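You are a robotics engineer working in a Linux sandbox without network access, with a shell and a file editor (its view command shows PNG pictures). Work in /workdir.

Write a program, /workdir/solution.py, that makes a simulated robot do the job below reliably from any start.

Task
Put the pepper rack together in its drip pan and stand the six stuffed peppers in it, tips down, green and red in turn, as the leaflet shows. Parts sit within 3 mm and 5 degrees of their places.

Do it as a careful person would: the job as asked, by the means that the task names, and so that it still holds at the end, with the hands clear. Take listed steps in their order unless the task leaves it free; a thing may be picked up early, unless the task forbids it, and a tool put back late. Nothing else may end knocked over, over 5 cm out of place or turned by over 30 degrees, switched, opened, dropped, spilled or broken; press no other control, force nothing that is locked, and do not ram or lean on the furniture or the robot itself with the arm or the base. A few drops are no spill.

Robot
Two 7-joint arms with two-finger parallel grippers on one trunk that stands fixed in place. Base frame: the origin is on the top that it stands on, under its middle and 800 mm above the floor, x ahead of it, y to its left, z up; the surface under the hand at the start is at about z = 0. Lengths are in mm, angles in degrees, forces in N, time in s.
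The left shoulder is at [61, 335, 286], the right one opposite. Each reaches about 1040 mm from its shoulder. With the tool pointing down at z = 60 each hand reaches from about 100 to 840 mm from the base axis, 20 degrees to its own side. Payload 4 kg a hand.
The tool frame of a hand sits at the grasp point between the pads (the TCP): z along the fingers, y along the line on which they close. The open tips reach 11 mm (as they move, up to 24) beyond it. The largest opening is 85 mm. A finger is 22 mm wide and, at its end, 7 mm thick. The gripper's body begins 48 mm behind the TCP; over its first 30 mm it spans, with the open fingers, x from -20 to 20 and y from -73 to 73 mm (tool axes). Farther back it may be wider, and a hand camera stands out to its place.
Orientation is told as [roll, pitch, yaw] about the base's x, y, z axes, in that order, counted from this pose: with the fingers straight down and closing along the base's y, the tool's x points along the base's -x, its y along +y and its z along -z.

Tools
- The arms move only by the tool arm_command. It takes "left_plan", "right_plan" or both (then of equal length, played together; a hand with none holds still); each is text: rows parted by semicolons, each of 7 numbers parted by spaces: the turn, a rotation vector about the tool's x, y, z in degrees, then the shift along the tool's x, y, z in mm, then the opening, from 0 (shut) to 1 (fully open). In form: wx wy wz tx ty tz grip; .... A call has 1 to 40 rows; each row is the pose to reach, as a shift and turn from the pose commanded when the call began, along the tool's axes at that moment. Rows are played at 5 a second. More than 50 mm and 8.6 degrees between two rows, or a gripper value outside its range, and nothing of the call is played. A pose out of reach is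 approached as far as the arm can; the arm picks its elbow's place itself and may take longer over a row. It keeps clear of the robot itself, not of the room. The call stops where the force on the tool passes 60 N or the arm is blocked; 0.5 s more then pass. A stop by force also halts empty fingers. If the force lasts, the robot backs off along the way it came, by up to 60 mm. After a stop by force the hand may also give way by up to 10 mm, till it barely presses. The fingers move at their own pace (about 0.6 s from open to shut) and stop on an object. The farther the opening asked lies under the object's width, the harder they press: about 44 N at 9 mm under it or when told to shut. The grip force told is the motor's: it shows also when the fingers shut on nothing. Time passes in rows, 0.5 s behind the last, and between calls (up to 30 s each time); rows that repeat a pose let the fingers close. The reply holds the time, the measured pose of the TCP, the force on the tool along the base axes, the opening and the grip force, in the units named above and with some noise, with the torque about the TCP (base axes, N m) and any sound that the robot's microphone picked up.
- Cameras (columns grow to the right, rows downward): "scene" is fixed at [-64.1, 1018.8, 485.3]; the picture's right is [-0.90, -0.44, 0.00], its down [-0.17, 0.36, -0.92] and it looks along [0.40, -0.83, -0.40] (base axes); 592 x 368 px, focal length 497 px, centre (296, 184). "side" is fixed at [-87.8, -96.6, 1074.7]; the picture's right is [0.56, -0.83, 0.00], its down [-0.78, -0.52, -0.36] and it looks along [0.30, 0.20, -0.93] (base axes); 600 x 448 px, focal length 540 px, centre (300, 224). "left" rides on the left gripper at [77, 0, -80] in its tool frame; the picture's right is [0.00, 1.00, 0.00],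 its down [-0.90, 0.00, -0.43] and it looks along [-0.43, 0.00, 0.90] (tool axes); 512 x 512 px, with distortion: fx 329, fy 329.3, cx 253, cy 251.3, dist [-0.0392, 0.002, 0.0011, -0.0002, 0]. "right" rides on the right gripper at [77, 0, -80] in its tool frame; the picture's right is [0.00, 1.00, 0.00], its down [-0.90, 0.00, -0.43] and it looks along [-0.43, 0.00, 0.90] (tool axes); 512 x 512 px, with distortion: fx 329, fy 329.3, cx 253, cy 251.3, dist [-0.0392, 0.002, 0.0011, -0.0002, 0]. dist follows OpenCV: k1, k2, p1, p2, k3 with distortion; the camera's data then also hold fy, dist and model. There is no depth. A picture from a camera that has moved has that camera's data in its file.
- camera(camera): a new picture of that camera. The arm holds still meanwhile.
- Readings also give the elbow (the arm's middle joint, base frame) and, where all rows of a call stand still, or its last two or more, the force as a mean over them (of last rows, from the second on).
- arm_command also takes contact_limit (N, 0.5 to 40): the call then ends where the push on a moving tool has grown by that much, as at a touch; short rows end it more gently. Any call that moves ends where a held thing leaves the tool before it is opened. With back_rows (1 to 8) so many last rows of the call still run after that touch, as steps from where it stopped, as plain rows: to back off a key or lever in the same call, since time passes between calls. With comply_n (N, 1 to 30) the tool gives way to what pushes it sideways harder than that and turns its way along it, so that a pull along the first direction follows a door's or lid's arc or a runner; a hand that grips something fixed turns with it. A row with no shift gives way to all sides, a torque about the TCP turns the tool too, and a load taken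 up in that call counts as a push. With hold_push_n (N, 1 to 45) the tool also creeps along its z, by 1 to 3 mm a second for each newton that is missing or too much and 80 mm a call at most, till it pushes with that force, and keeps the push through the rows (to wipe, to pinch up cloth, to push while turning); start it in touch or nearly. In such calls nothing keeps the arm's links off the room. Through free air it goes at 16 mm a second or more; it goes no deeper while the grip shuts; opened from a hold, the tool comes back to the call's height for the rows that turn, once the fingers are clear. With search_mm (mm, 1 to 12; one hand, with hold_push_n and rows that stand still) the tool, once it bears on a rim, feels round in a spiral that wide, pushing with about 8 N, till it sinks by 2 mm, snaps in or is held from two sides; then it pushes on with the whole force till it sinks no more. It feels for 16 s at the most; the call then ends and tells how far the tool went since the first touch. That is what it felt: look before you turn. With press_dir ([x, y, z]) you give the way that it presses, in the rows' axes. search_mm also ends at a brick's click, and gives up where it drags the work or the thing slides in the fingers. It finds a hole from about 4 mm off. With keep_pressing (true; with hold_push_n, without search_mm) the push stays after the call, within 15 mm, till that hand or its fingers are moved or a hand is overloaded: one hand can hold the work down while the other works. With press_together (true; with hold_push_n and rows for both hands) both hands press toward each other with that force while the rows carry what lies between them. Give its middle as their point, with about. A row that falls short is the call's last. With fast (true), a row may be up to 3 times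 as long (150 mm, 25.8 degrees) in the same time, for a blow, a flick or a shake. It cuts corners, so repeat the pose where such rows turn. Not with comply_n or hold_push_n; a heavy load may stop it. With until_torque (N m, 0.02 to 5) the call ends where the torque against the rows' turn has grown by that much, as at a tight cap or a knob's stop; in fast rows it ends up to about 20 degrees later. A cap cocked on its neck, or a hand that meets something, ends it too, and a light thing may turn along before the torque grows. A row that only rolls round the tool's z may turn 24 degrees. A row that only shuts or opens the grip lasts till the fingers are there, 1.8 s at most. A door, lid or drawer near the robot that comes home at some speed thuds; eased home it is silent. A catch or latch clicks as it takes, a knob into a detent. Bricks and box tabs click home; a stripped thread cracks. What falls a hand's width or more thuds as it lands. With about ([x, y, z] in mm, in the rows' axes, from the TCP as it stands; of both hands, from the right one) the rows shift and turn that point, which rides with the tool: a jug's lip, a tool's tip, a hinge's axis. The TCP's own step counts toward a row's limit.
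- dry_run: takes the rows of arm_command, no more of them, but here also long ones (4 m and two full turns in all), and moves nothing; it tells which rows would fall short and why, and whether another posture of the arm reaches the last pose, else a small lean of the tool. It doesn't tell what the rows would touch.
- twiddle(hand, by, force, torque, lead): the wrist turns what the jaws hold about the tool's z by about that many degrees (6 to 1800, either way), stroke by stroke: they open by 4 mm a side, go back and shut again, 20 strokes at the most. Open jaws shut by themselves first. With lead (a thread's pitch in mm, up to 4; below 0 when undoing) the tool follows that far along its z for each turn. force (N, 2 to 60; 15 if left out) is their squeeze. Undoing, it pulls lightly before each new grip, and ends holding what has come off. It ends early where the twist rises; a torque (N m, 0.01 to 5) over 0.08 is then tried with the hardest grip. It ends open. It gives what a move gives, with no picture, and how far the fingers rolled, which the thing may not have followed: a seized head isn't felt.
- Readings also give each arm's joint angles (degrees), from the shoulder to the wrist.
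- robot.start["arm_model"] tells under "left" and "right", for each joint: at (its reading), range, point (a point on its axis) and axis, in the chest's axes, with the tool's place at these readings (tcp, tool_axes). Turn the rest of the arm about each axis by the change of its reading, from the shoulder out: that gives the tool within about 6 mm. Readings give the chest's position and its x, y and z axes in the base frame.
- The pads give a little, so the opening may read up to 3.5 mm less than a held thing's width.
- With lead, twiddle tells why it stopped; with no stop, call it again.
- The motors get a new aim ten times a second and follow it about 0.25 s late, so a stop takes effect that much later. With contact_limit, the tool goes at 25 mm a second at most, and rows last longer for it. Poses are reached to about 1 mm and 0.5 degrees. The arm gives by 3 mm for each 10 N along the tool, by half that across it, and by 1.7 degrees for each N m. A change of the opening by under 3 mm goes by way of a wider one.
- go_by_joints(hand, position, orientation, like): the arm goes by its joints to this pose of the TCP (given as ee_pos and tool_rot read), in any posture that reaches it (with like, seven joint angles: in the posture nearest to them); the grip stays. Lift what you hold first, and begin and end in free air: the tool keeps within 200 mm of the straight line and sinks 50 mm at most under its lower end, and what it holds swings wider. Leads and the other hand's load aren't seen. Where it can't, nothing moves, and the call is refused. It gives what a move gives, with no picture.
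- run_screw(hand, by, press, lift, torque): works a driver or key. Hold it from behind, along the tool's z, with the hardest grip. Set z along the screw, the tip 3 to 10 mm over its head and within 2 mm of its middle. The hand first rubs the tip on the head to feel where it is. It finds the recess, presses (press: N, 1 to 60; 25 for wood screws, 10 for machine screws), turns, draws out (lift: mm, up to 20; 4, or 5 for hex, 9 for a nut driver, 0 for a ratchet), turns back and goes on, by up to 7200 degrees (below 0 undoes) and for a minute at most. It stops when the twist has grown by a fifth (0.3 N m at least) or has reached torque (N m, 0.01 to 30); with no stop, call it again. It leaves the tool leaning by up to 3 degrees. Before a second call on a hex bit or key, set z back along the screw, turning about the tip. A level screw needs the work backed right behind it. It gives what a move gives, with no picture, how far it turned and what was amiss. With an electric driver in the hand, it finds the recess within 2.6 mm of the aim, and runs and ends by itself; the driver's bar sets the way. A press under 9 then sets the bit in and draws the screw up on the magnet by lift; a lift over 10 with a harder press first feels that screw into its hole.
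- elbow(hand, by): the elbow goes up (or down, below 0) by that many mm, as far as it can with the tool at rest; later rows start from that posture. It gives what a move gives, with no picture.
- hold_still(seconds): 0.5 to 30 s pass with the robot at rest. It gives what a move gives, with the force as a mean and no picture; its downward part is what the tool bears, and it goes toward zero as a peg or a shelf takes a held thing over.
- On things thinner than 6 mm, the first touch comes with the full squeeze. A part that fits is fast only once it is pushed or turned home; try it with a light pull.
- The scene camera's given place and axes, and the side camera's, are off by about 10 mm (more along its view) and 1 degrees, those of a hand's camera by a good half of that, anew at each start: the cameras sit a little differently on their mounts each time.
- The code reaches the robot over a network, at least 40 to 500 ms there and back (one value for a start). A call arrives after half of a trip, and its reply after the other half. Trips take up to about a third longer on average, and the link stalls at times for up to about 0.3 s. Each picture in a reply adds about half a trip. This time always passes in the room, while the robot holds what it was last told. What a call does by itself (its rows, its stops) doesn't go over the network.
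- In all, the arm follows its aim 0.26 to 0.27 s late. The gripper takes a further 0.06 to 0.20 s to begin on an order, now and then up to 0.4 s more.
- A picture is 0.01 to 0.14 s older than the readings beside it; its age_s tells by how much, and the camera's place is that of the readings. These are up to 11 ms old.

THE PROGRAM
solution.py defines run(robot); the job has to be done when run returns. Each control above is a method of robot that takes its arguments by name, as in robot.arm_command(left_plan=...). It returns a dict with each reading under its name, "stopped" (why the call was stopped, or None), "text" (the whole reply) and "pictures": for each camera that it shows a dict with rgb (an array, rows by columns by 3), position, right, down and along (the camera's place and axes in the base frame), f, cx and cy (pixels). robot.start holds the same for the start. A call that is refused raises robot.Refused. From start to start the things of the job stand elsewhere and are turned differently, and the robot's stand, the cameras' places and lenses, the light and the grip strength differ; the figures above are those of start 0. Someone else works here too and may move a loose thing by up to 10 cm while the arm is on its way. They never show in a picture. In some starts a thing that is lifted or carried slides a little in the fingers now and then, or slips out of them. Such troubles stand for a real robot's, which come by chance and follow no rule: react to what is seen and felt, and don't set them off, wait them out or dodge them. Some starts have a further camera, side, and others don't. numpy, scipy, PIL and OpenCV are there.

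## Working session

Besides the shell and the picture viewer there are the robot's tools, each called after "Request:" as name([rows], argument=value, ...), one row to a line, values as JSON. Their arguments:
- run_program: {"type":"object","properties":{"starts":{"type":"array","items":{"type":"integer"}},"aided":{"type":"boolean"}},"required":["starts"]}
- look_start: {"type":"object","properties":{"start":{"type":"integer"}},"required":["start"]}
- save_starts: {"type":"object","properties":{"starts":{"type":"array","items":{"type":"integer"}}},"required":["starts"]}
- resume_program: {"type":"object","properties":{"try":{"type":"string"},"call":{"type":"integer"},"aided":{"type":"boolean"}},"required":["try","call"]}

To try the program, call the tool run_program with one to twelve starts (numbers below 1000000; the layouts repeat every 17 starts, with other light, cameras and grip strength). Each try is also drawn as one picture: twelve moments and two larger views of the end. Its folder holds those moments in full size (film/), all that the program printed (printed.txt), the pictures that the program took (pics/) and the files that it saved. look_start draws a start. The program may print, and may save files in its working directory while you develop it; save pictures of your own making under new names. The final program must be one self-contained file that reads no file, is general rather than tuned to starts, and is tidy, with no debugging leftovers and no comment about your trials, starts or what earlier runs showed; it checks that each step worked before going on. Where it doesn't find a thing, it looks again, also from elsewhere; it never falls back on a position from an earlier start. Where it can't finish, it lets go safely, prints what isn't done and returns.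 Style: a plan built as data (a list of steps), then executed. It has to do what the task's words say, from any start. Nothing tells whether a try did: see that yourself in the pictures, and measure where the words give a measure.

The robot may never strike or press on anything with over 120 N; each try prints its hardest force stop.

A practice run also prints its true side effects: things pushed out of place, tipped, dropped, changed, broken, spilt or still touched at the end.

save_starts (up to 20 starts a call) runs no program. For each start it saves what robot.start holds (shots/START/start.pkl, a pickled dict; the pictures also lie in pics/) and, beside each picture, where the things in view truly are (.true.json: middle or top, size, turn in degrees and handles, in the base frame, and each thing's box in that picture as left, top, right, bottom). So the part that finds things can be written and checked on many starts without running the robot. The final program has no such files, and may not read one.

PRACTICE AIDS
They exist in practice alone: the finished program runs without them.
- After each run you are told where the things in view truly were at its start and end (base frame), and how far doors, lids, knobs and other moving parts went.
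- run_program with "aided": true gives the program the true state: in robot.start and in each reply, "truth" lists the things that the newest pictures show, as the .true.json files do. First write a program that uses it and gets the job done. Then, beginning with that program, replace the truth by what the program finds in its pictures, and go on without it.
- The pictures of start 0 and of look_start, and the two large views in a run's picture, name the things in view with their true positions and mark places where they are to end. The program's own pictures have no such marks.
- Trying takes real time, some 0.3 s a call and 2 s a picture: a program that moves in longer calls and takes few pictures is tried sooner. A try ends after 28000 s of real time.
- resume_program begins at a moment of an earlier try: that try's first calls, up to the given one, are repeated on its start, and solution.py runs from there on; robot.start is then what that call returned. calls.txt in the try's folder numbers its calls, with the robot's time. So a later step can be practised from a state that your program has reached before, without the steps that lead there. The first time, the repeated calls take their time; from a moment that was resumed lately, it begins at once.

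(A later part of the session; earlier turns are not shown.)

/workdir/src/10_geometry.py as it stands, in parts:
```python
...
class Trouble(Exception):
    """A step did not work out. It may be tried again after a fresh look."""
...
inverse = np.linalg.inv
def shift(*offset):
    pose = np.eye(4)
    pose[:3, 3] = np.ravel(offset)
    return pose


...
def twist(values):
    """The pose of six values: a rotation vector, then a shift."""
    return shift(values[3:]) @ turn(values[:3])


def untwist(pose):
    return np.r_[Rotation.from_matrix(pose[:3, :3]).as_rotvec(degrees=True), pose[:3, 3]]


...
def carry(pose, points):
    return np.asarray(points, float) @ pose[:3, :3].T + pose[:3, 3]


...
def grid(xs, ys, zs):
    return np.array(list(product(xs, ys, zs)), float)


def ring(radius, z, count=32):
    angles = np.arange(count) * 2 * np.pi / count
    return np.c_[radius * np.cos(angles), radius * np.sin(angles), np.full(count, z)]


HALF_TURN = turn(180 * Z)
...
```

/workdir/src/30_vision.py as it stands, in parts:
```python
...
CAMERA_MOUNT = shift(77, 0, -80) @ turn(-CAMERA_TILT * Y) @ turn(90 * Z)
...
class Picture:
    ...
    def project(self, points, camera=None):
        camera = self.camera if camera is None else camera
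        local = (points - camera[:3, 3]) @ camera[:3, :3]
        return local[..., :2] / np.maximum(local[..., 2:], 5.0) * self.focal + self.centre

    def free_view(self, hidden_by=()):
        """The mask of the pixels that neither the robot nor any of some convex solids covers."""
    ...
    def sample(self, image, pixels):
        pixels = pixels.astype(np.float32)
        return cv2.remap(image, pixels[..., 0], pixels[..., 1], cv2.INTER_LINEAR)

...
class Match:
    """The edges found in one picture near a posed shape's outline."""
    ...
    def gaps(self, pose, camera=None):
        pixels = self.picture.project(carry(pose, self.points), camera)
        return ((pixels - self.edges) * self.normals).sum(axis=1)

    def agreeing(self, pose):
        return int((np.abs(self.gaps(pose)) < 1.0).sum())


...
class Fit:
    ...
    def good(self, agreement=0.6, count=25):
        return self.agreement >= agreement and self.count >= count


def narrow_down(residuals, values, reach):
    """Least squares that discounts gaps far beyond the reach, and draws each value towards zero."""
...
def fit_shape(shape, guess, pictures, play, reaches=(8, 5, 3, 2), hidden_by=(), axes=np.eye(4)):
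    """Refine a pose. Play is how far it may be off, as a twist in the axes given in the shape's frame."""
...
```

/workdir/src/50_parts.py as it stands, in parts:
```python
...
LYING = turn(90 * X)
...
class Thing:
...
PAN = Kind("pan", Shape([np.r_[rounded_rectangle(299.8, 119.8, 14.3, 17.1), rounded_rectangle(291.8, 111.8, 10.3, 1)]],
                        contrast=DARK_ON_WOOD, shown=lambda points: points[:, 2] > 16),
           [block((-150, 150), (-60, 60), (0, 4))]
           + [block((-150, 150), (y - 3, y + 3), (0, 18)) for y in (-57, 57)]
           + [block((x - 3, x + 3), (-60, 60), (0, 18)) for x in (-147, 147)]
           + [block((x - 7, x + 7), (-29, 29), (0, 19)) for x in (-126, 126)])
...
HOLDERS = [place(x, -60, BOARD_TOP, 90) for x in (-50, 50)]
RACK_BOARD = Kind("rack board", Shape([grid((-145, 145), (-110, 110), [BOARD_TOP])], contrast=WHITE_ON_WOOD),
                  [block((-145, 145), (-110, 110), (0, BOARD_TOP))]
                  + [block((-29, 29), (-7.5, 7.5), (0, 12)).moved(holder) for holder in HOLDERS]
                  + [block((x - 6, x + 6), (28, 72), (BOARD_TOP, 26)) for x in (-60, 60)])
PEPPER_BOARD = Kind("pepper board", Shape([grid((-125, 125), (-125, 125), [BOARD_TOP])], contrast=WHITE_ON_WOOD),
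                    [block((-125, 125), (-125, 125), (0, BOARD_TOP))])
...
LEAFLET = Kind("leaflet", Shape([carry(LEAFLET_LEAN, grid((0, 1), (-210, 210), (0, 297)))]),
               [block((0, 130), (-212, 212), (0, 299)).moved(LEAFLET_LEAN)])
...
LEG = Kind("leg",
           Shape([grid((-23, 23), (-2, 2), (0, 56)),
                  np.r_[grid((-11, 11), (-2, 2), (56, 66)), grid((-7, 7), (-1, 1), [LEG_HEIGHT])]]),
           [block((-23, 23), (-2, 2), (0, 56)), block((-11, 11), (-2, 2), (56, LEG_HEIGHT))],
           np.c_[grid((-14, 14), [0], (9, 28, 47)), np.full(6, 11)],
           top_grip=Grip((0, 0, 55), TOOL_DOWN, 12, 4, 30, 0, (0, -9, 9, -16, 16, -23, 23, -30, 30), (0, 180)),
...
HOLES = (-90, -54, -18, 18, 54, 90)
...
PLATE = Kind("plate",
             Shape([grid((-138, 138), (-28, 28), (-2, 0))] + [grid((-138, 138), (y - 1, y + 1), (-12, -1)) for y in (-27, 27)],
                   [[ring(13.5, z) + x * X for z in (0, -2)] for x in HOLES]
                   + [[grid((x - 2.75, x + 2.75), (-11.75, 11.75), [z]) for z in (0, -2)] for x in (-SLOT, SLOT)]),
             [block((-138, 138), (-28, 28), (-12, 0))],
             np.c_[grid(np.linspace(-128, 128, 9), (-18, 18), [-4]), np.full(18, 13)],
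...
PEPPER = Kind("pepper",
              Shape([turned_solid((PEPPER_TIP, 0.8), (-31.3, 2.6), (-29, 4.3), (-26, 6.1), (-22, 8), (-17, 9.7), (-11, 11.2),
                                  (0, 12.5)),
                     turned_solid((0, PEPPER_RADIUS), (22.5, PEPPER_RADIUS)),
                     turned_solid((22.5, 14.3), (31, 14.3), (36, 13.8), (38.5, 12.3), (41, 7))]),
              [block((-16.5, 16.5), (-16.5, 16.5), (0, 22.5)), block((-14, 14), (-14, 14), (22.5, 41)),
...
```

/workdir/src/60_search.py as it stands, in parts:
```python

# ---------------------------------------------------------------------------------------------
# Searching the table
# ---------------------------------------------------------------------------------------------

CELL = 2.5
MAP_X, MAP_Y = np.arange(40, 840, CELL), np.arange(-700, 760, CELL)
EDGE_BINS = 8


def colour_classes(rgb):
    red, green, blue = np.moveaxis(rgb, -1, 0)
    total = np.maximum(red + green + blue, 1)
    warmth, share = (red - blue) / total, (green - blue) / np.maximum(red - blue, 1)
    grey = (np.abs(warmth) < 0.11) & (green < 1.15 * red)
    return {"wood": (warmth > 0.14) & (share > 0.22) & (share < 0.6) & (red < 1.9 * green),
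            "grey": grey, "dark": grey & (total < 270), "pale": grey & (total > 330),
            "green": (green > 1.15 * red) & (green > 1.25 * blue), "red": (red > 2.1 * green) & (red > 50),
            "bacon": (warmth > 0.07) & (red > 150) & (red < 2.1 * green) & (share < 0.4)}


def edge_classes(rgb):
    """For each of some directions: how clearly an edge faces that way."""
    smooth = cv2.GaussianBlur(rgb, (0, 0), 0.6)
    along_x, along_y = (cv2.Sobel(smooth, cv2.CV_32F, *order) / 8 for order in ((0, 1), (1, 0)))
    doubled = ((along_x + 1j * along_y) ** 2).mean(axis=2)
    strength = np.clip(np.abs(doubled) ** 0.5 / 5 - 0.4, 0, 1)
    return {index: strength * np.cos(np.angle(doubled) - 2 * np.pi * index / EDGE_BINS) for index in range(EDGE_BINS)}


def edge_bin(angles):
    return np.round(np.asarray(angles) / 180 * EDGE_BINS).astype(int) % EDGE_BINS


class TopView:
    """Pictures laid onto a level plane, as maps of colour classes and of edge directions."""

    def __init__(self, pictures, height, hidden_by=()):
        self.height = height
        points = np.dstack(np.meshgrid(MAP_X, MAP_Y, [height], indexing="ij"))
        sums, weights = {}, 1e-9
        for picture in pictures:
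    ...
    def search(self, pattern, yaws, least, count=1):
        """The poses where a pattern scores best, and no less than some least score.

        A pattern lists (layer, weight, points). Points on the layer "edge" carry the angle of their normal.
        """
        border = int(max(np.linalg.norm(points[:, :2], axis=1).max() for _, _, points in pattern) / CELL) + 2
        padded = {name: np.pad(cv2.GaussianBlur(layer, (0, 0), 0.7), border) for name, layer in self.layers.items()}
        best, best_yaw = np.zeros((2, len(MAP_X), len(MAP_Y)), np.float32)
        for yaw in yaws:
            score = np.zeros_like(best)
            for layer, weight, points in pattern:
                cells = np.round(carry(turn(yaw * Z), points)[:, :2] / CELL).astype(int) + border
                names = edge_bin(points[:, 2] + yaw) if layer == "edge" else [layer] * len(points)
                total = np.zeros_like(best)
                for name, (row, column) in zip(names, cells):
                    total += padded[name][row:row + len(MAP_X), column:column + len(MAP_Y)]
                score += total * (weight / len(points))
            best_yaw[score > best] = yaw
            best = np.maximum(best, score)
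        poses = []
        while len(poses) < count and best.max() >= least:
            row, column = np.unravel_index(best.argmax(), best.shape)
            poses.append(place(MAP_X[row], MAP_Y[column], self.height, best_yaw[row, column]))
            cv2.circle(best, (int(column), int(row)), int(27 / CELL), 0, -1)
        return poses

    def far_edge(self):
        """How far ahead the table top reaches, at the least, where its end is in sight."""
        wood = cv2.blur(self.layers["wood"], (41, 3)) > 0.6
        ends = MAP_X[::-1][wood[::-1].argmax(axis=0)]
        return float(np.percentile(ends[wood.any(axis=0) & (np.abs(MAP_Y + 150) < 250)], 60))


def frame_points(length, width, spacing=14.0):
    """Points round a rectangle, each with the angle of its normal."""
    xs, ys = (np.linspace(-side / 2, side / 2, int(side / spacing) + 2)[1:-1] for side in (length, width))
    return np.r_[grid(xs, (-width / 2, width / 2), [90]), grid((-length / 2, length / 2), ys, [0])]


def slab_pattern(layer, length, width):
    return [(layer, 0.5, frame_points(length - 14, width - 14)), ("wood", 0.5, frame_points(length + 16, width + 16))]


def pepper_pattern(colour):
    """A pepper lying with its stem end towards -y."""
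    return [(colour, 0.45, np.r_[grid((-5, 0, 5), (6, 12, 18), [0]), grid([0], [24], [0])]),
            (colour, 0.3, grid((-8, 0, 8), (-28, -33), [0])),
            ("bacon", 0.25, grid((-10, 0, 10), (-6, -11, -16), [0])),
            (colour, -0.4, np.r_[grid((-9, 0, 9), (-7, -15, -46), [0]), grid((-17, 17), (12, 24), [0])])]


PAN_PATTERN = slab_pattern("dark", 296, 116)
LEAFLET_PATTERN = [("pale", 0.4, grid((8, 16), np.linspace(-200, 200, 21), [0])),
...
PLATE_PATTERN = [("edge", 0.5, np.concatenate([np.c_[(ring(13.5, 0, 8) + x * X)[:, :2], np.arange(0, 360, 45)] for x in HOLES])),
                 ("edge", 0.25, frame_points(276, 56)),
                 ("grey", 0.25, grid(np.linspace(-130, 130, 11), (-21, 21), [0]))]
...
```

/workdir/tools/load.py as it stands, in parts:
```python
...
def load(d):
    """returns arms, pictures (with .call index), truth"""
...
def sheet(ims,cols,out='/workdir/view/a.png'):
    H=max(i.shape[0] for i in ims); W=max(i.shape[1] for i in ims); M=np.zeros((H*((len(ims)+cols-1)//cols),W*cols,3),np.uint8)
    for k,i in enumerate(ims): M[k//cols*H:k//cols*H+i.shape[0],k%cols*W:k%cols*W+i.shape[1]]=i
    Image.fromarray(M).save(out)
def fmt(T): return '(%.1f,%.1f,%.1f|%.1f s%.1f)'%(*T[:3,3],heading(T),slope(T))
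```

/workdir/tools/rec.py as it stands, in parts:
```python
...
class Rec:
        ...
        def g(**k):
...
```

View /workdir/view/a.png

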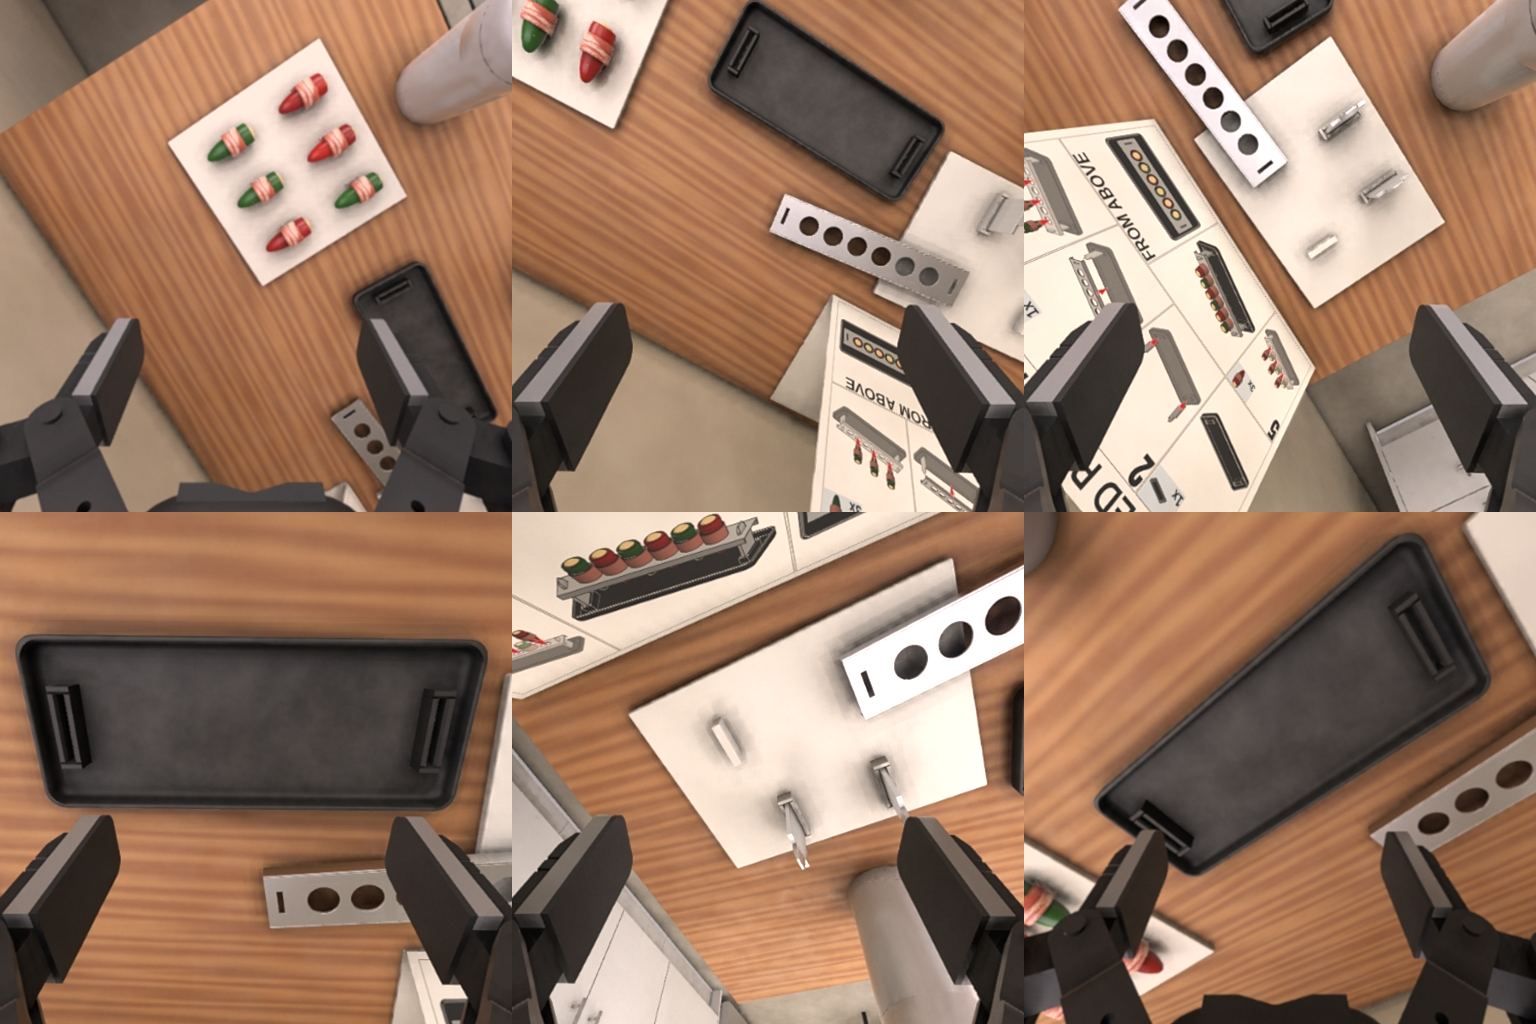

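```bash
cd /workdir && python3 - <<'E'
s=open('src/60_search.py').read()
i=s.index('PAN_PATTERN = ')
s=s[:i]+'''PLATE_PATTERN = [("edge", 0.5, np.c_[np.concatenate([ring(13.5, 0, 8) + x * X for x in HOLES])[:, :2], np.arange(48) * 45]),
                 ("edge", 0.25, frame_points(276, 56)),
                 ("grey", 0.25, grid(np.linspace(-130, 130, 11), (-21, 21), [0]))]
FLAT_LEG_PATTERN = [("edge", 0.75, np.r_[frame_points(46, 56, 6) - 28 * Y, grid((-11, 11), (-60, -65), [0]),
                                        grid((-4, 4), [-72], [90])]),
                    ("grey", 0.25, grid((-17, 0, 17), (-6, -28, -50), [0]))]
LEAFLET_PATTERN = [("pale", 0.4, grid((8, 16), np.linspace(-200, 200, 21), [0])),
                   ("wood", 0.4, grid([-7], np.linspace(-200, 200, 21), [0])),
                   ("wood", 0.2, grid((0, 8), (-224, 224), [0]))]


@dataclass
class Clue:
    """How to find a kind of thing: by a pattern at some height, on which the thing has a certain pose."""
    kind: Kind
    pattern: list
    height: float
    yaws: range
    least: float
    pose: np.ndarray
    play: tuple
    colour: str = ""
    count: int = 1

    def guesses(self, pictures, hidden_by=()):
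        view = TopView(pictures, self.height, hidden_by)
        return [Thing(self.kind, spot @ self.pose, self.colour)
                for spot in view.search(self.pattern, self.yaws, self.least, self.count)]

    def refit(self, thing, pictures, hidden_by=(), reaches=(8, 5, 3, 2)):
        return fit_shape(self.kind.shape, thing.pose, pictures, self.play, reaches, hidden_by, inverse(self.pose))


ON_THE_TABLE = (0, 0, 3, 6, 6, 0)
PAN_CLUE = Clue(PAN, slab_pattern("dark", 296, 116), 12, range(0, 180, 3), 0.7, shift(-12 * Z), ON_THE_TABLE)
RACK_BOARD_CLUE = Clue(RACK_BOARD, slab_pattern("pale", 290, 220), 8, range(0, 180, 3), 0.6, shift(-8 * Z), ON_THE_TABLE)
PEPPER_BOARD_CLUE = Clue(PEPPER_BOARD, slab_pattern("pale", 250, 250), 8, range(0, 90, 3), 0.6, shift(-8 * Z), ON_THE_TABLE)
LEAFLET_CLUE = Clue(LEAFLET, LEAFLET_PATTERN, 0, range(-44, 45, 2), 0.4, np.eye(4), ON_THE_TABLE)
PLATE_CLUE = Clue(PLATE, PLATE_PATTERN, 22, range(0, 180, 2), 0.3, np.eye(4), (5, 3, 2, 5, 5, 10))
PEPPER_CLUES = [Clue(PEPPER, pepper_pattern(colour), 22, range(0, 360, 10), 0.5, LYING, (2, 0, 8, 4, 4, 4), colour, 3)
                for colour in ("green", "red")]


def nearest_turn(pose, like):
    """Of a pose and its half turn about z, the one that is turned more like another."""
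    return pose if pose[:3, 0] @ like[:3, 0] >= 0 else pose @ HALF_TURN
'''
s=s.replace('''            cv2.circle(best,''','''            self.scores = getattr(self, "scores", []) + [round(float(best.max()), 2)]; print("      score", self.scores[-1], end="")
            cv2.circle(best,''')
open('src/60_search.py','w').write(s)
E
cat > tools/t.py <<'E'
exec(open('tools/load.py').read())
for d in sys.argv[1:]:
    A,P,T=load(d); Q=P[:3]
    print('==',d,'edge',TopView(Q,0).far_edge())
    for c,n in ((PAN_CLUE,'drip pan'),(RACK_BOARD_CLUE,'rack board'),(PEPPER_BOARD_CLUE,'pepper board'),(LEAFLET_CLUE,'leaflet'),(PLATE_CLUE,'holed rack plate'),(PEPPER_CLUES[0],'green stuffed pepper'),(PEPPER_CLUES[1],'red stuffed pepper')):
        t0=time.time(); G=c.guesses(Q); 
        print(' %.1fs'%(time.time()-t0),c.kind.name,[fmt(g.pose@inverse(c.pose)) for g in G],[(t['centre'],t['yaw']) for t in T if t['name']==n])
E
python3 tools/t.py 007_start0 007_start4 008_start24 008_start25 008_start27 008_start29 008_start30 008_start31
```

```text
== 007_start0 edge 650.0
      score 0.96 0.8s pan ['(292.5,100.0,12.0|21.0 s0.0)'] [([294.0, 104.0, 10.0], -157.0)]
      score 0.99 1.0s rack board ['(262.5,467.5,8.0|102.0 s0.0)'] [([262.0, 471.0, 13.0], -78.0)]
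      score 0.98 0.7s pepper board ['(317.5,-240.0,8.0|78.0 s0.0)'] [([316.0, -237.0, 6.0], -101.0)]
      score 1.0 0.5s leaflet ['(422.5,460.0,0.0|0.0 s0.0)'] [([519.0, 463.0, 133.0], -90.0)]
      score 0.82 1.1s plate ['(310.0,480.0,22.0|102.0 s0.0)'] [([311.0, 481.0, 22.0], -78.0)]
      score 0.95      score 0.79      score 0.77 0.3s pepper ['(362.5,-320.0,22.0|-100.0 s0.0)', '(272.5,-152.5,22.0|-100.0 s0.0)', '(377.5,-247.5,22.0|-100.0 s0.0)'] [([270.0, -148.0, 24.0], -101.0), ([369.0, -244.0, 24.0], -101.0), ([355.0, -317.0, 24.0], -101.0)]
      score 0.92      score 0.77      score 0.77 0.3s pepper ['(247.5,-297.5,22.0|-100.0 s0.0)', '(260.0,-222.5,22.0|-100.0 s0.0)', '(390.0,-175.0,22.0|-100.0 s0.0)'] [([256.0, -222.0, 24.0], -101.0), ([242.0, -296.0, 24.0], -101.0), ([383.0, -170.0, 24.0], -101.0)]
== 007_start4 edge 702.5
      score 0.94 0.8s pan ['(435.0,2.5,12.0|132.0 s0.0)'] [([431.0, 6.0, 10.0], 131.0)]
      score 0.85 0.8s rack board ['(352.5,350.0,8.0|84.0 s0.0)'] [([348.0, 350.0, 13.0], -95.0)]
      score 0.95 0.6s pepper board ['(395.0,-317.5,8.0|6.0 s0.0)'] [([403.0, -320.0, 6.0], -84.0)]
      score 0.96 0.4s leaflet ['(500.0,392.5,0.0|0.0 s0.0)'] [([592.0, 390.0, 133.0], -90.0)]
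      score 0.71 1.0s plate ['(322.5,482.5,22.0|176.0 s0.0)'] [([320.0, 485.0, 10.0], 176.0)]
      score 0.94      score 0.75      score 0.75 0.3s pepper ['(462.5,-382.5,22.0|-80.0 s0.0)', '(335.0,-247.5,22.0|-80.0 s0.0)', '(457.5,-307.5,22.0|-80.0 s0.0)'] [([334.0, -248.0, 24.0], -84.0), ([456.0, -311.0, 24.0], -84.0), ([463.0, -386.0, 24.0], -84.0)]
      score 0.94      score 0.92      score 0.7 0.3s pepper ['(340.0,-317.5,22.0|-90.0 s0.0)', '(350.0,-392.5,22.0|-80.0 s0.0)', '(325.0,-397.5,22.0|100.0 s0.0)'] [([341.0, -323.0, 24.0], -84.0), ([349.0, -397.0, 24.0], -84.0), ([448.0, -237.0, 24.0], -84.0)]
== 008_start24 edge 687.5
      score 0.95 0.6s pan ['(372.5,72.5,12.0|174.0 s0.0)'] [([371.0, 71.0, 10.0], -5.0)]
      score 1.0 1.1s rack board ['(297.5,407.5,8.0|96.0 s0.0)'] [([298.0, 409.0, 13.0], -85.0)]
      score 0.97 0.7s pepper board ['(305.0,-265.0,8.0|15.0 s0.0)'] [([311.0, -265.0, 6.0], -73.0)]
      score 1.0 0.7s leaflet ['(457.5,440.0,0.0|0.0 s0.0)'] [([553.0, 436.0, 133.0], -90.0)]
      score 0.8 1.5s plate ['(217.5,202.5,22.0|174.0 s0.0)'] [([214.0, 202.0, 6.0], 175.0)]
      score 0.97      score 0.91      score 0.9 0.4s pepper ['(225.0,-210.0,22.0|-70.0 s0.0)', '(360.0,-247.5,22.0|-70.0 s0.0)', '(382.5,-322.5,22.0|-70.0 s0.0)'] [([229.0, -208.0, 24.0], -73.0), ([361.0, -247.0, 24.0], -73.0), ([383.0, -319.0, 24.0], -73.0)]
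      score 0.93      score 0.93      score 0.9 0.4s pepper ['(267.5,-352.5,22.0|-70.0 s0.0)', '(245.0,-280.0,22.0|-70.0 s0.0)', '(340.0,-175.0,22.0|-70.0 s0.0)'] [([251.0, -280.0, 24.0], -73.0), ([273.0, -352.0, 24.0], -73.0), ([340.0, -175.0, 24.0], -73.0)]
== 008_start25 edge 730.0
      score 0.95 0.8s pan ['(495.0,52.5,12.0|159.0 s0.0)'] [([505.0, 51.0, 10.0], 158.0)]
      score 0.97 0.9s rack board ['(377.5,360.0,8.0|87.0 s0.0)'] [([384.0, 364.0, 13.0], -94.0)]
      score 0.96 0.6s pepper board ['(340.0,-332.5,8.0|3.0 s0.0)'] [([342.0, -332.0, 6.0], -88.0)]
      score 1.0 0.5s leaflet ['(537.5,382.5,0.0|0.0 s0.0)'] [([642.0, 390.0, 133.0], -90.0)]
      score 0.84 1.2s plate ['(427.5,357.5,22.0|86.0 s0.0)'] [([434.0, 360.0, 22.0], -94.0)]
      score 0.92      score 0.91      score 0.83 0.3s pepper ['(407.5,-405.0,22.0|-90.0 s0.0)', '(277.5,-257.5,22.0|-80.0 s0.0)', '(402.5,-330.0,22.0|-80.0 s0.0)'] [([277.0, -256.0, 24.0], -88.0), ([395.0, -326.0, 24.0], -88.0), ([398.0, -401.0, 24.0], -88.0)]
      score 0.94      score 0.91      score 0.78 0.4s pepper ['(287.5,-410.0,22.0|-90.0 s0.0)', '(282.5,-332.5,22.0|-90.0 s0.0)', '(397.5,-252.5,22.0|-80.0 s0.0)'] [([280.0, -331.0, 24.0], -88.0), ([283.0, -406.0, 24.0], -88.0), ([392.0, -252.0, 24.0], -88.0)]
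== 008_start27 edge 740.0
      score 0.99 0.9s pan ['(482.5,-95.0,12.0|60.0 s0.0)'] [([483.0, -93.0, 10.0], 59.0)]
      score 0.99 0.9s rack board ['(402.5,240.0,8.0|90.0 s0.0)'] [([400.0, 245.0, 13.0], -90.0)]
      score 0.93 0.4s pepper board ['(465.0,-400.0,8.0|3.0 s0.0)'] [([464.0, -404.0, 6.0], -88.0)]
      score 0.99 0.5s leaflet ['(547.5,285.0,0.0|0.0 s0.0)'] [([642.0, 290.0, 133.0], -90.0)]
      score 0.83 1.1s plate ['(310.0,50.0,22.0|172.0 s0.0)'] [([306.0, 56.0, 6.0], -7.0)]
      score 0.91      score 0.88      score 0.87 0.3s pepper ['(532.5,-472.5,22.0|-80.0 s0.0)', '(405.0,-325.0,22.0|-90.0 s0.0)', '(527.5,-395.0,22.0|-90.0 s0.0)'] [([399.0, -329.0, 24.0], -88.0), ([517.0, -399.0, 24.0], -88.0), ([521.0, -474.0, 24.0], -88.0)]
      score 0.93      score 0.93      score 0.87 0.3s pepper ['(412.5,-397.5,22.0|-90.0 s0.0)', '(525.0,-320.0,22.0|-90.0 s0.0)', '(415.0,-472.5,22.0|-90.0 s0.0)'] [([402.0, -404.0, 24.0], -88.0), ([406.0, -479.0, 24.0], -88.0), ([514.0, -324.0, 24.0], -88.0)]
== 008_start29 edge 742.5
      score 0.98 0.7s pan ['(447.5,102.5,12.0|12.0 s0.0)'] [([450.0, 100.0, 10.0], 11.0)]
      score 0.93 0.9s rack board ['(347.5,455.0,8.0|78.0 s0.0)'] [([351.0, 457.0, 13.0], -102.0)]
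      score 1.0 0.5s pepper board ['(347.5,-235.0,8.0|87.0 s0.0)'] [([351.0, -235.0, 6.0], -92.0)]
      score 1.0 0.5s leaflet ['(530.0,467.5,0.0|0.0 s0.0)'] [([628.0, 463.0, 133.0], -90.0)]
      score 0.87 1.0s plate ['(362.5,230.0,22.0|174.0 s0.0)'] [([368.0, 229.0, 6.0], -6.0)]
      score 0.95      score 0.91      score 0.91 0.3s pepper ['(290.0,-152.5,22.0|-90.0 s0.0)', '(407.5,-235.0,22.0|-90.0 s0.0)', '(405.0,-310.0,22.0|-90.0 s0.0)'] [([292.0, -155.0, 24.0], -92.0), ([404.0, -234.0, 24.0], -92.0), ([401.0, -309.0, 24.0], -92.0)]
      score 0.98      score 0.94      score 0.91 0.3s pepper ['(285.0,-307.5,22.0|-90.0 s0.0)', '(287.5,-230.0,22.0|-90.0 s0.0)', '(410.0,-157.5,22.0|-90.0 s0.0)'] [([289.0, -230.0, 24.0], -92.0), ([286.0, -305.0, 24.0], -92.0), ([407.0, -159.0, 24.0], -92.0)]
== 008_start30 edge 735.0
      score 0.99 0.9s pan ['(500.0,102.5,12.0|42.0 s0.0)'] [([502.0, 106.0, 10.0], 41.0)]
      score 0.87 0.7s rack board ['(392.5,447.5,8.0|81.0 s0.0)'] [([394.0, 456.0, 13.0], -98.0)]
      score 0.93 0.4s pepper board ['(417.5,-242.5,8.0|81.0 s0.0)'] [([417.0, -237.0, 6.0], -99.0)]
      score 0.98 0.3s leaflet ['(542.5,477.5,0.0|0.0 s0.0)'] [([642.0, 490.0, 133.0], -90.0)]
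      score 0.81 0.8s plate ['(310.0,460.0,22.0|170.0 s0.0)'] [([309.0, 470.0, 14.0], 171.0)]
      score 0.95      score 0.91      score 0.8 0.2s pepper ['(372.5,-152.5,22.0|-100.0 s0.0)', '(467.5,-325.0,22.0|-100.0 s0.0)', '(477.5,-247.5,22.0|-100.0 s0.0)'] [([369.0, -150.0, 24.0], -99.0), ([470.0, -243.0, 24.0], -99.0), ([458.0, -317.0, 24.0], -99.0)]
      score 0.92      score 0.9      score 0.85 0.2s pepper ['(360.0,-227.5,22.0|-100.0 s0.0)', '(347.5,-302.5,22.0|-100.0 s0.0)', '(490.0,-172.5,22.0|-100.0 s0.0)'] [([356.0, -224.0, 24.0], -99.0), ([344.0, -298.0, 24.0], -99.0), ([482.0, -169.0, 24.0], -99.0)]
== 008_start31 edge 645.0
      score 0.89 0.6s pan ['(222.5,25.0,12.0|90.0 s0.0)'] [([233.0, 29.0, 10.0], -90.0)]
      score 0.95 0.7s rack board ['(287.5,352.5,8.0|96.0 s0.0)'] [([291.0, 357.0, 13.0], -85.0)]
      score 0.92 0.5s pepper board ['(290.0,-330.0,8.0|3.0 s0.0)'] [([283.0, -332.0, 6.0], -87.0)]
      score 0.98 0.4s leaflet ['(435.0,377.5,0.0|2.0 s0.0)'] [([534.0, 388.0, 133.0], -88.0)]
      score 0.75 0.9s plate ['(362.5,172.5,22.0|98.0 s0.0)'] [([366.0, 180.0, 15.0], 98.0)]
      score 0.94      score 0.92      score 0.72 0.3s pepper ['(350.0,-397.5,22.0|-90.0 s0.0)', '(227.5,-257.5,22.0|-90.0 s0.0)', '(347.5,-325.0,22.0|-90.0 s0.0)'] [([217.0, -257.0, 24.0], -87.0), ([336.0, -326.0, 24.0], -87.0), ([339.0, -401.0, 24.0], -87.0)]
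      score 0.92      score 0.89      score 0.63 0.2s pepper ['(235.0,-405.0,22.0|-90.0 s0.0)', '(232.5,-330.0,22.0|-90.0 s0.0)', '(342.5,-252.5,22.0|-90.0 s0.0)'] [([221.0, -332.0, 24.0], -87.0), ([225.0, -407.0, 24.0], -87.0), ([332.0, -251.0, 24.0], -87.0)]
```

```bash
cd /workdir && cat > tools/t.py <<'E'
exec(open('tools/load.py').read())
ims=[]
for d in ['007_start0','007_start4','008_start24','008_start25','008_start30','008_start31']:
    A,P,T=load(d); p=P[0]; b=[t for t in T if t['name']=='pepper board'][0]
    u,v=p.project(np.array(b['centre'],float)).astype(int); im=p.rgb[max(v-90,0):v+90,max(u-90,0):u+90]
    C=colour_classes(im); o=np.zeros_like(im)
    for n,c in (('wood',(120,80,0)),('pale',(200,200,200)),('dark',(60,60,60)),('bacon',(255,150,200)),('green',(0,255,0)),('red',(255,0,0))): o[C[n]]=c
    ims+=[cv2.resize(np.clip(x,0,255).astype(np.uint8),None,fx=2,fy=2,interpolation=cv2.INTER_NEAREST) for x in (im,o)]
sheet(ims,4)
E
python3 tools/t.py
```

```text
(no output)
```

View /workdir/view/a.png

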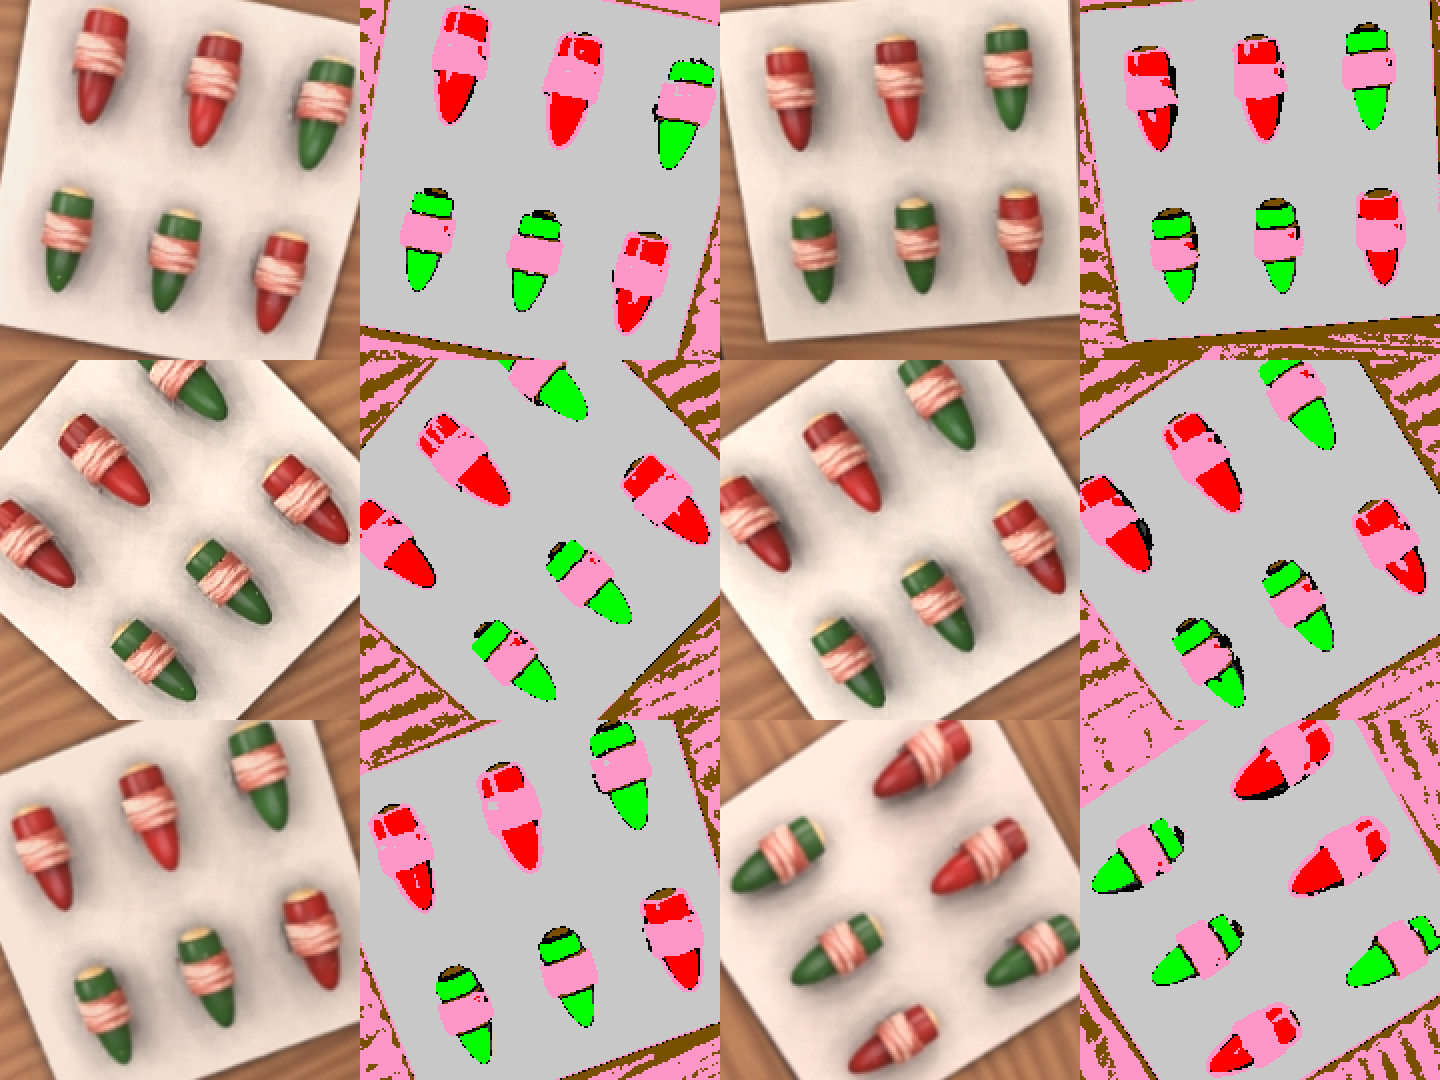

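```bash
cd /workdir && cat > tools/t.py <<'E'
exec(open('tools/load.py').read())
S={}
for d in ['007_start0','007_start4','008_start24','008_start25','008_start27','008_start29','008_start30','008_start31']:
    A,P,T=load(d); p=P[0]
    for c in PEPPER_CLUES:
        for g in c.guesses([p]):
            f=c.refit(g,[p]); 
            if not f.good(): print('bad',d,f.agreement); continue
            for n,pts in ((c.colour,np.r_[grid((-4,0,4),[6],(-6,-11,-16,-21)),grid((-7,0,7),[12],(27,31,35))]),('bacon',grid((-10,-5,0,5,10),[14],np.arange(3,21,2)))):
                S.setdefault(n,[]).append(p.sample(p.rgb,p.project(carry(f.pose,pts))[None])[0])
    b=[t for t in T if t['name']=='pepper board'][0]
    S.setdefault('wood',[]).append(p.sample(p.rgb,p.project(np.array(b['centre'])*[1,1,0]+grid(np.arange(160,220,3),np.arange(-80,80,7),[0]))[None])[0])
print()
for n,v in S.items():
    r,g,b=np.concatenate(v).T
    print(n); 
    for k,x in (('r',r),('g',g),('r/g',r/g),('share',(g-b)/np.maximum(r-b,1)),('warm',(r-b)/(r+g+b))): print('   ',k,np.percentile(x,[1,5,25,50,75,95,99]))
E
python3 tools/t.py | sed 's/      score [0-9.]*//g'
```

```text
green
    r [ 49.1   51.55  57.42  67.74  89.1  108.59 119.87]
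    g [ 73.45  79.62  90.78 100.64 119.67 134.36 144.87]
    r/g [0.58 0.6  0.63 0.68 0.75 0.82 0.89]
    share [1.65 2.07 3.06 3.55 4.08 5.05 5.8 ]
    warm [0.02 0.03 0.04 0.06 0.07 0.1  0.13]
bacon
    r [171.71 181.42 212.44 233.95 247.21 266.76 276.26]
    g [ 86.44  95.61 135.55 161.73 184.94 209.91 217.93]
    r/g [1.18 1.24 1.34 1.43 1.56 1.93 2.07]
    share [0.13 0.14 0.17 0.2  0.23 0.28 0.33]
    warm [0.09 0.11 0.13 0.16 0.2  0.29 0.32]
red
    r [131.03 142.66 161.6  177.71 192.84 213.06 219.79]
    g [ 35.56  40.1   46.93  60.85  79.54  96.02 105.37]
    r/g [1.89 2.03 2.43 2.96 3.42 3.92 4.12]
    share [-0.02 -0.01  0.02  0.03  0.05  0.07  0.1 ]
    warm [0.23 0.26 0.33 0.41 0.48 0.53 0.55]
wood
    r [136.2  142.55 155.85 164.05 172.84 183.73 188.02]
    g [ 87.44  93.16 104.39 110.9  118.76 127.84 131.31]
    r/g [1.42 1.43 1.45 1.48 1.5  1.54 1.56]
    share [0.35 0.35 0.37 0.39 0.4  0.41 0.42]
    warm [0.22 0.23 0.23 0.24 0.25 0.27 0.28]
```

```bash
cd /workdir && python3 - <<'E'
s=open('src/60_search.py').read()
s=s.replace('''            self.scores = getattr(self, "scores", []) + [round(float(best.max()), 2)]; print("      score", self.scores[-1], end="")
''','')
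i=s.index('    return {"wood"'); j=s.index('def edge_classes')
s=s[:i]+'''    return {"wood": (warmth > 0.14) & (share > 0.25) & (share < 0.6) & (red < 1.9 * green),
            "grey": grey, "dark": grey & (total < 270), "pale": grey & (total > 330),
            "green": (green > 1.1 * red) & (green > 1.2 * blue),
            "red": (red > 1.65 * green) & (share < 0.13) & (red > 50),
            "bacon": (warmth > 0.08) & (red > 140) & (share > 0.11) & (share < 0.31)}


'''+s[j:]
i=s.index('def pepper_pattern'); j=s.index('PLATE_PATTERN')
s=s[:i]+'''def pepper_pattern(colour):
    """A pepper lying with the middle of its bacon band at the origin and its stem end towards -y."""
    return [(colour, 0.45, np.r_[grid((-5, 0, 5), (17, 23, 29), [0]), grid([0], [35], [0])]),
            (colour, 0.3, grid((-8, 0, 8), (-17, -22), [0])),
            ("bacon", 0.25, grid((-10, 0, 10), (-5, 0, 5), [0])),
            (colour, -0.4, np.r_[grid((-9, 0, 9), (-4, 4, -35), [0]), grid((-17, 17), (23, 35), [0])])]


'''+s[j:]
s=s.replace("0.5, LYING, (2, 0, 8, 4, 4, 4), colour, 3)","0.5, LYING @ shift(-11 * Z),\n                     (2, 0, 8, 4, 4, 4), colour, 3)")
s+='''

# ---------------------------------------------------------------------------------------------
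# Setting the cameras true
# ---------------------------------------------------------------------------------------------

def adjust_mounts(landmarks, sightings, reach):
    """Move the cameras on their mounts, and the landmarks on the table, till the sighted edges agree.

    A sighting is a landmark and its match in a picture.
    """
    arms = list(dict.fromkeys(match.picture.arm for _, match in sightings))
    play = np.r_[np.tile([1, 1, 1, 6, 6, 10], len(arms)), np.tile([0, 0, 3, 10, 10, 0], len(landmarks))]

    def posed(values):
        changes = [twist(six) for six in (values * play).reshape(-1, 6)]
        return ({arm: CAMERA_MOUNT @ change for arm, change in zip(arms, changes)},
                {thing: thing.pose @ change for thing, change in zip(landmarks, changes[len(arms):])})

    def residuals(values):
        mounts, poses = posed(values)
        return np.concatenate([match.gaps(poses[thing], match.picture.tool @ mounts[match.picture.arm]) * match.weights
                               for thing, match in sightings])

    start = np.concatenate([untwist(inverse(CAMERA_MOUNT) @ arm.mount) for arm in arms])
    values = np.r_[start / play[:len(start)], np.zeros(6 * len(landmarks))]
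    mounts, poses = posed(narrow_down(residuals, values, reach))
    for arm, mount in mounts.items():
        arm.mount = mount
    for thing, pose in poses.items():
        thing.pose = pose


def calibrate_cameras(pan, boards, pictures):
    """Find how the hand cameras truly sit, from pictures of the pan and the boards."""
    sightings = []
    for picture in pictures:
        fit = fit_shape(PAN.shape, pan.pose, [picture], (2, 2, 4, 10, 10, 20), (30, 20, 12, 6, 3, 2))
        if fit.good(0.55, 120):
            sightings.append((pan, Match(picture, PAN.shape, fit.pose, 2, picture.free_view())))
    if any(sum(match.picture.arm is picture.arm for _, match in sightings) < 2 for picture in pictures):
        raise Trouble("the pan was not seen well enough to set the cameras true")
    adjust_mounts([pan], sightings, 30)
    for reach in (10, 5, 3, 2):
        sightings = [(thing, Match(picture, thing.kind.shape, thing.pose, reach, picture.free_view()))
                     for thing in (pan, *boards) for picture in pictures]
        sightings = [(thing, match) for thing, match in sightings if len(match.points) > 25]
        adjust_mounts([pan, *boards], sightings, reach)
    shares = [match.agreeing(pan.pose) / match.count for thing, match in sightings if thing is pan and match.count > 120]
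    if min(shares) < 0.4:
        raise Trouble("the pictures of the pan do not agree")
    return shares
'''
open('src/60_search.py','w').write(s)
E
cat > tools/t.py <<'E'
exec(open('tools/load.py').read())
for d in ('007_start0','007_start4','008_start31'):
    A,P,T=load(d); Q=P[:3]; t0=time.time()
    pan,rb,pb=[c.guesses(Q)[0] for c in (PAN_CLUE,RACK_BOARD_CLUE,PEPPER_BOARD_CLUE)]
    print(d,np.array(calibrate_cameras(pan,[rb,pb],P)),'%.1fs'%(time.time()-t0))
    print('   ',[untwist(inverse(CAMERA_MOUNT)@a.mount) for a in A.values()])
    print('   ',[fmt(t.pose) for t in (pan,rb,pb)],[(t['centre'],t['yaw']) for t in T if t['name'] in('drip pan','rack board','pepper board')])
    for c,n in ((PLATE_CLUE,'holed rack plate'),(PEPPER_CLUES[0],'green stuffed pepper'),(PEPPER_CLUES[1],'red stuffed pepper')):
        F=[c.refit(g,Q) for g in c.guesses(Q)]
        print('   ',[fmt(f.pose@shift(0,0,4 if c.colour else -6))+' %.2f/%d'%(f.agreement,f.count) for f in F],[(t['centre'],t['yaw'],t['tilt']) for t in T if t['name']==n])
    for tu in (np.eye(4),HALF_TURN):
        for h in HOLDERS:
            for pics in (Q,P[6:7]):
                f=fit_shape(LEG.shape,rb.pose@tu@h,pics,(2,0,1,1,.5,0),(3,2)); print('   leg',fmt(f.pose@shift(0,0,36)),'%.2f/%d'%(f.agreement,f.count),end='')
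            print()
    print([(t['centre'],t['yaw'],t['tilt']) for t in T if t['name']=='rack leg'])
E
python3 tools/t.py
```

```text
007_start0 [0.84 0.96 1.   1.   1.   1.  ] 3.6s
    [array([ 0.05,  0.75, -0.07, -0.94,  0.41,  5.8 ]), array([ 0.49,  0.21, -0.61, -0.63,  3.22, -0.53])]
    ['(294.0,104.4,0.0|22.6 s0.0)', '(262.0,470.2,0.0|102.0 s0.0)', '(316.6,-236.8,0.0|79.3 s0.0)'] [([294.0, 104.0, 10.0], -157.0), ([316.0, -237.0, 6.0], -101.0), ([262.0, 471.0, 13.0], -78.0)]
    ['(310.6,481.4,21.7|102.0 s0.9) 0.97/160'] [([311.0, 481.0, 22.0], -78.0, 0)]
    ['(356.8,-317.6,19.2|-100.6 s90.0) 0.86/35', '(272.1,-148.8,25.0|-100.5 s89.8) 0.71/70', '(370.0,-243.7,25.0|-100.6 s89.8) 0.78/64'] [([270.0, -148.0, 24.0], -101.0, 90), ([369.0, -244.0, 24.0], -101.0, 90), ([355.0, -317.0, 24.0], -101.0, 90)]
    ['(258.8,-222.4,24.7|-100.5 s89.4) 0.68/74', '(384.8,-170.1,25.0|-100.6 s89.3) 0.82/66', '(243.5,-296.1,19.1|-100.7 s90.2) 0.81/43'] [([256.0, -222.0, 24.0], -101.0, 90), ([242.0, -296.0, 24.0], -101.0, 90), ([383.0, -170.0, 24.0], -101.0, 90)]
   leg (331.4,433.6,44.0|-168.1 s0.3) 0.30/23   leg (331.3,433.5,44.0|-167.9 s0.4) 0.15/40
   leg (310.2,531.6,44.0|-168.1 s0.2) 0.33/27   leg (311.6,532.3,44.0|-168.0 s0.5) 0.30/50
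   leg (192.7,507.5,44.0|11.6 s0.7) 0.70/33   leg (192.4,506.9,44.0|12.1 s0.8) 0.63/41
   leg (214.0,409.2,44.0|11.9 s1.0) 0.89/27   leg (213.4,408.9,44.0|12.2 s0.5) 0.89/36
[([193.0, 507.0, 44.0], -78.0, 0), ([213.0, 409.0, 44.0], -78.0, 0)]
007_start4 [1.   0.61 1.   0.89 0.88 1.  ] 3.7s
    [array([ 0.22,  0.14,  0.26, -0.13, -2.77,  1.3 ]), array([-0.85, -0.3 , -0.1 , -0.91,  1.24, -3.65])]
    ['(430.9,5.8,0.0|131.2 s0.0)', '(347.7,350.0,0.0|84.6 s0.0)', '(403.2,-319.8,0.0|5.7 s0.0)'] [([431.0, 6.0, 10.0], 131.0), ([403.0, -320.0, 6.0], -84.0), ([348.0, 350.0, 13.0], -95.0)]
    ['(319.6,485.4,10.6|175.7 s5.3) 0.71/178'] [([320.0, 485.0, 10.0], 176.0, 9)]
    ['(335.4,-248.3,23.4|-84.1 s89.7) 0.77/69', '(466.9,-387.0,19.7|-84.2 s89.7) 0.79/29', '(456.4,-311.4,24.0|-84.2 s89.8) 0.82/49'] [([334.0, -248.0, 24.0], -84.0, 90), ([456.0, -311.0, 24.0], -84.0, 90), ([463.0, -386.0, 24.0], -84.0, 90)]
    ['(351.2,-398.5,20.0|-84.0 s90.0) 0.77/30', '(343.4,-323.3,19.9|-84.2 s90.1) 0.82/33', '(449.3,-236.8,23.7|-84.2 s90.0) 0.82/60'] [([341.0, -323.0, 24.0], -84.0, 90), ([349.0, -397.0, 24.0], -84.0, 90), ([448.0, -237.0, 24.0], -84.0, 90)]
   leg (402.7,293.6,44.0|174.7 s0.8) 0.30/57   leg (403.9,295.6,44.0|174.8 s1.6) 0.52/50
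   leg (412.1,393.9,44.0|174.6 s0.6) 0.36/28   leg (412.1,393.3,44.0|174.9 s0.8) 0.50/32
   leg (292.5,405.5,44.0|-5.4 s0.3) 0.62/16   leg (292.5,405.9,44.0|-5.2 s0.6) 0.83/24
   leg (283.2,306.6,44.0|-5.4 s1.7) 0.65/63   leg (282.9,306.1,44.0|-5.4 s0.2) 0.76/42
[([293.0, 406.0, 44.0], -95.0, 0), ([284.0, 306.0, 44.0], -95.0, 0)]
008_start31 [0.66 1.   1.   0.82 0.7  0.82] 2.9s
    [array([ 0.29,  0.43, -0.42, -1.63,  8.33, 12.18]), array([  0.23,   0.5 ,  -0.38,   0.82,  -0.39, -13.14])]
    ['(233.8,28.4,0.0|90.0 s0.0)', '(291.0,357.2,0.0|95.3 s0.0)', '(282.5,-332.0,0.0|3.2 s0.0)'] [([233.0, 29.0, 10.0], -90.0), ([283.0, -332.0, 6.0], -87.0), ([291.0, 357.0, 13.0], -85.0)]
    ['(366.1,179.7,15.5|97.9 s4.1) 0.97/274'] [([366.0, 180.0, 15.0], 98.0, 4)]
    ['(217.1,-256.8,19.7|-87.1 s90.3) 0.84/32', '(340.6,-401.7,20.6|-86.9 s89.9) 0.85/33', '(336.3,-326.2,23.0|-86.8 s89.8) 0.89/61'] [([217.0, -257.0, 24.0], -87.0, 90), ([336.0, -326.0, 24.0], -87.0, 90), ([339.0, -401.0, 24.0], -87.0, 90)]
    ['(220.9,-332.4,19.5|-86.8 s90.3) 0.91/33', '(332.9,-251.2,23.1|-86.9 s89.4) 0.80/69', '(224.9,-408.3,18.8|-87.2 s90.3) 0.91/34'] [([221.0, -332.0, 24.0], -87.0, 90), ([225.0, -407.0, 24.0], -87.0, 90), ([332.0, -251.0, 24.0], -87.0, 90)]
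   leg (355.5,313.2,44.0|-174.4 s0.0) 0.26/38   leg (355.4,312.4,44.0|-174.4 s0.7) 0.41/44
   leg (346.1,412.6,44.0|-174.8 s0.2) 0.41/39   leg (346.4,412.9,44.0|-174.3 s0.4) 0.33/42
   leg (226.8,401.4,44.0|5.2 s0.0) 0.69/26   leg (226.5,401.8,44.0|5.1 s0.5) 0.77/39
   leg (235.4,301.5,44.0|5.3 s0.2) 0.78/46   leg (235.5,302.2,44.0|5.3 s1.1) 0.76/29
[([227.0, 402.0, 44.0], -85.0, 0), ([236.0, 302.0, 44.0], -85.0, 0)]
```

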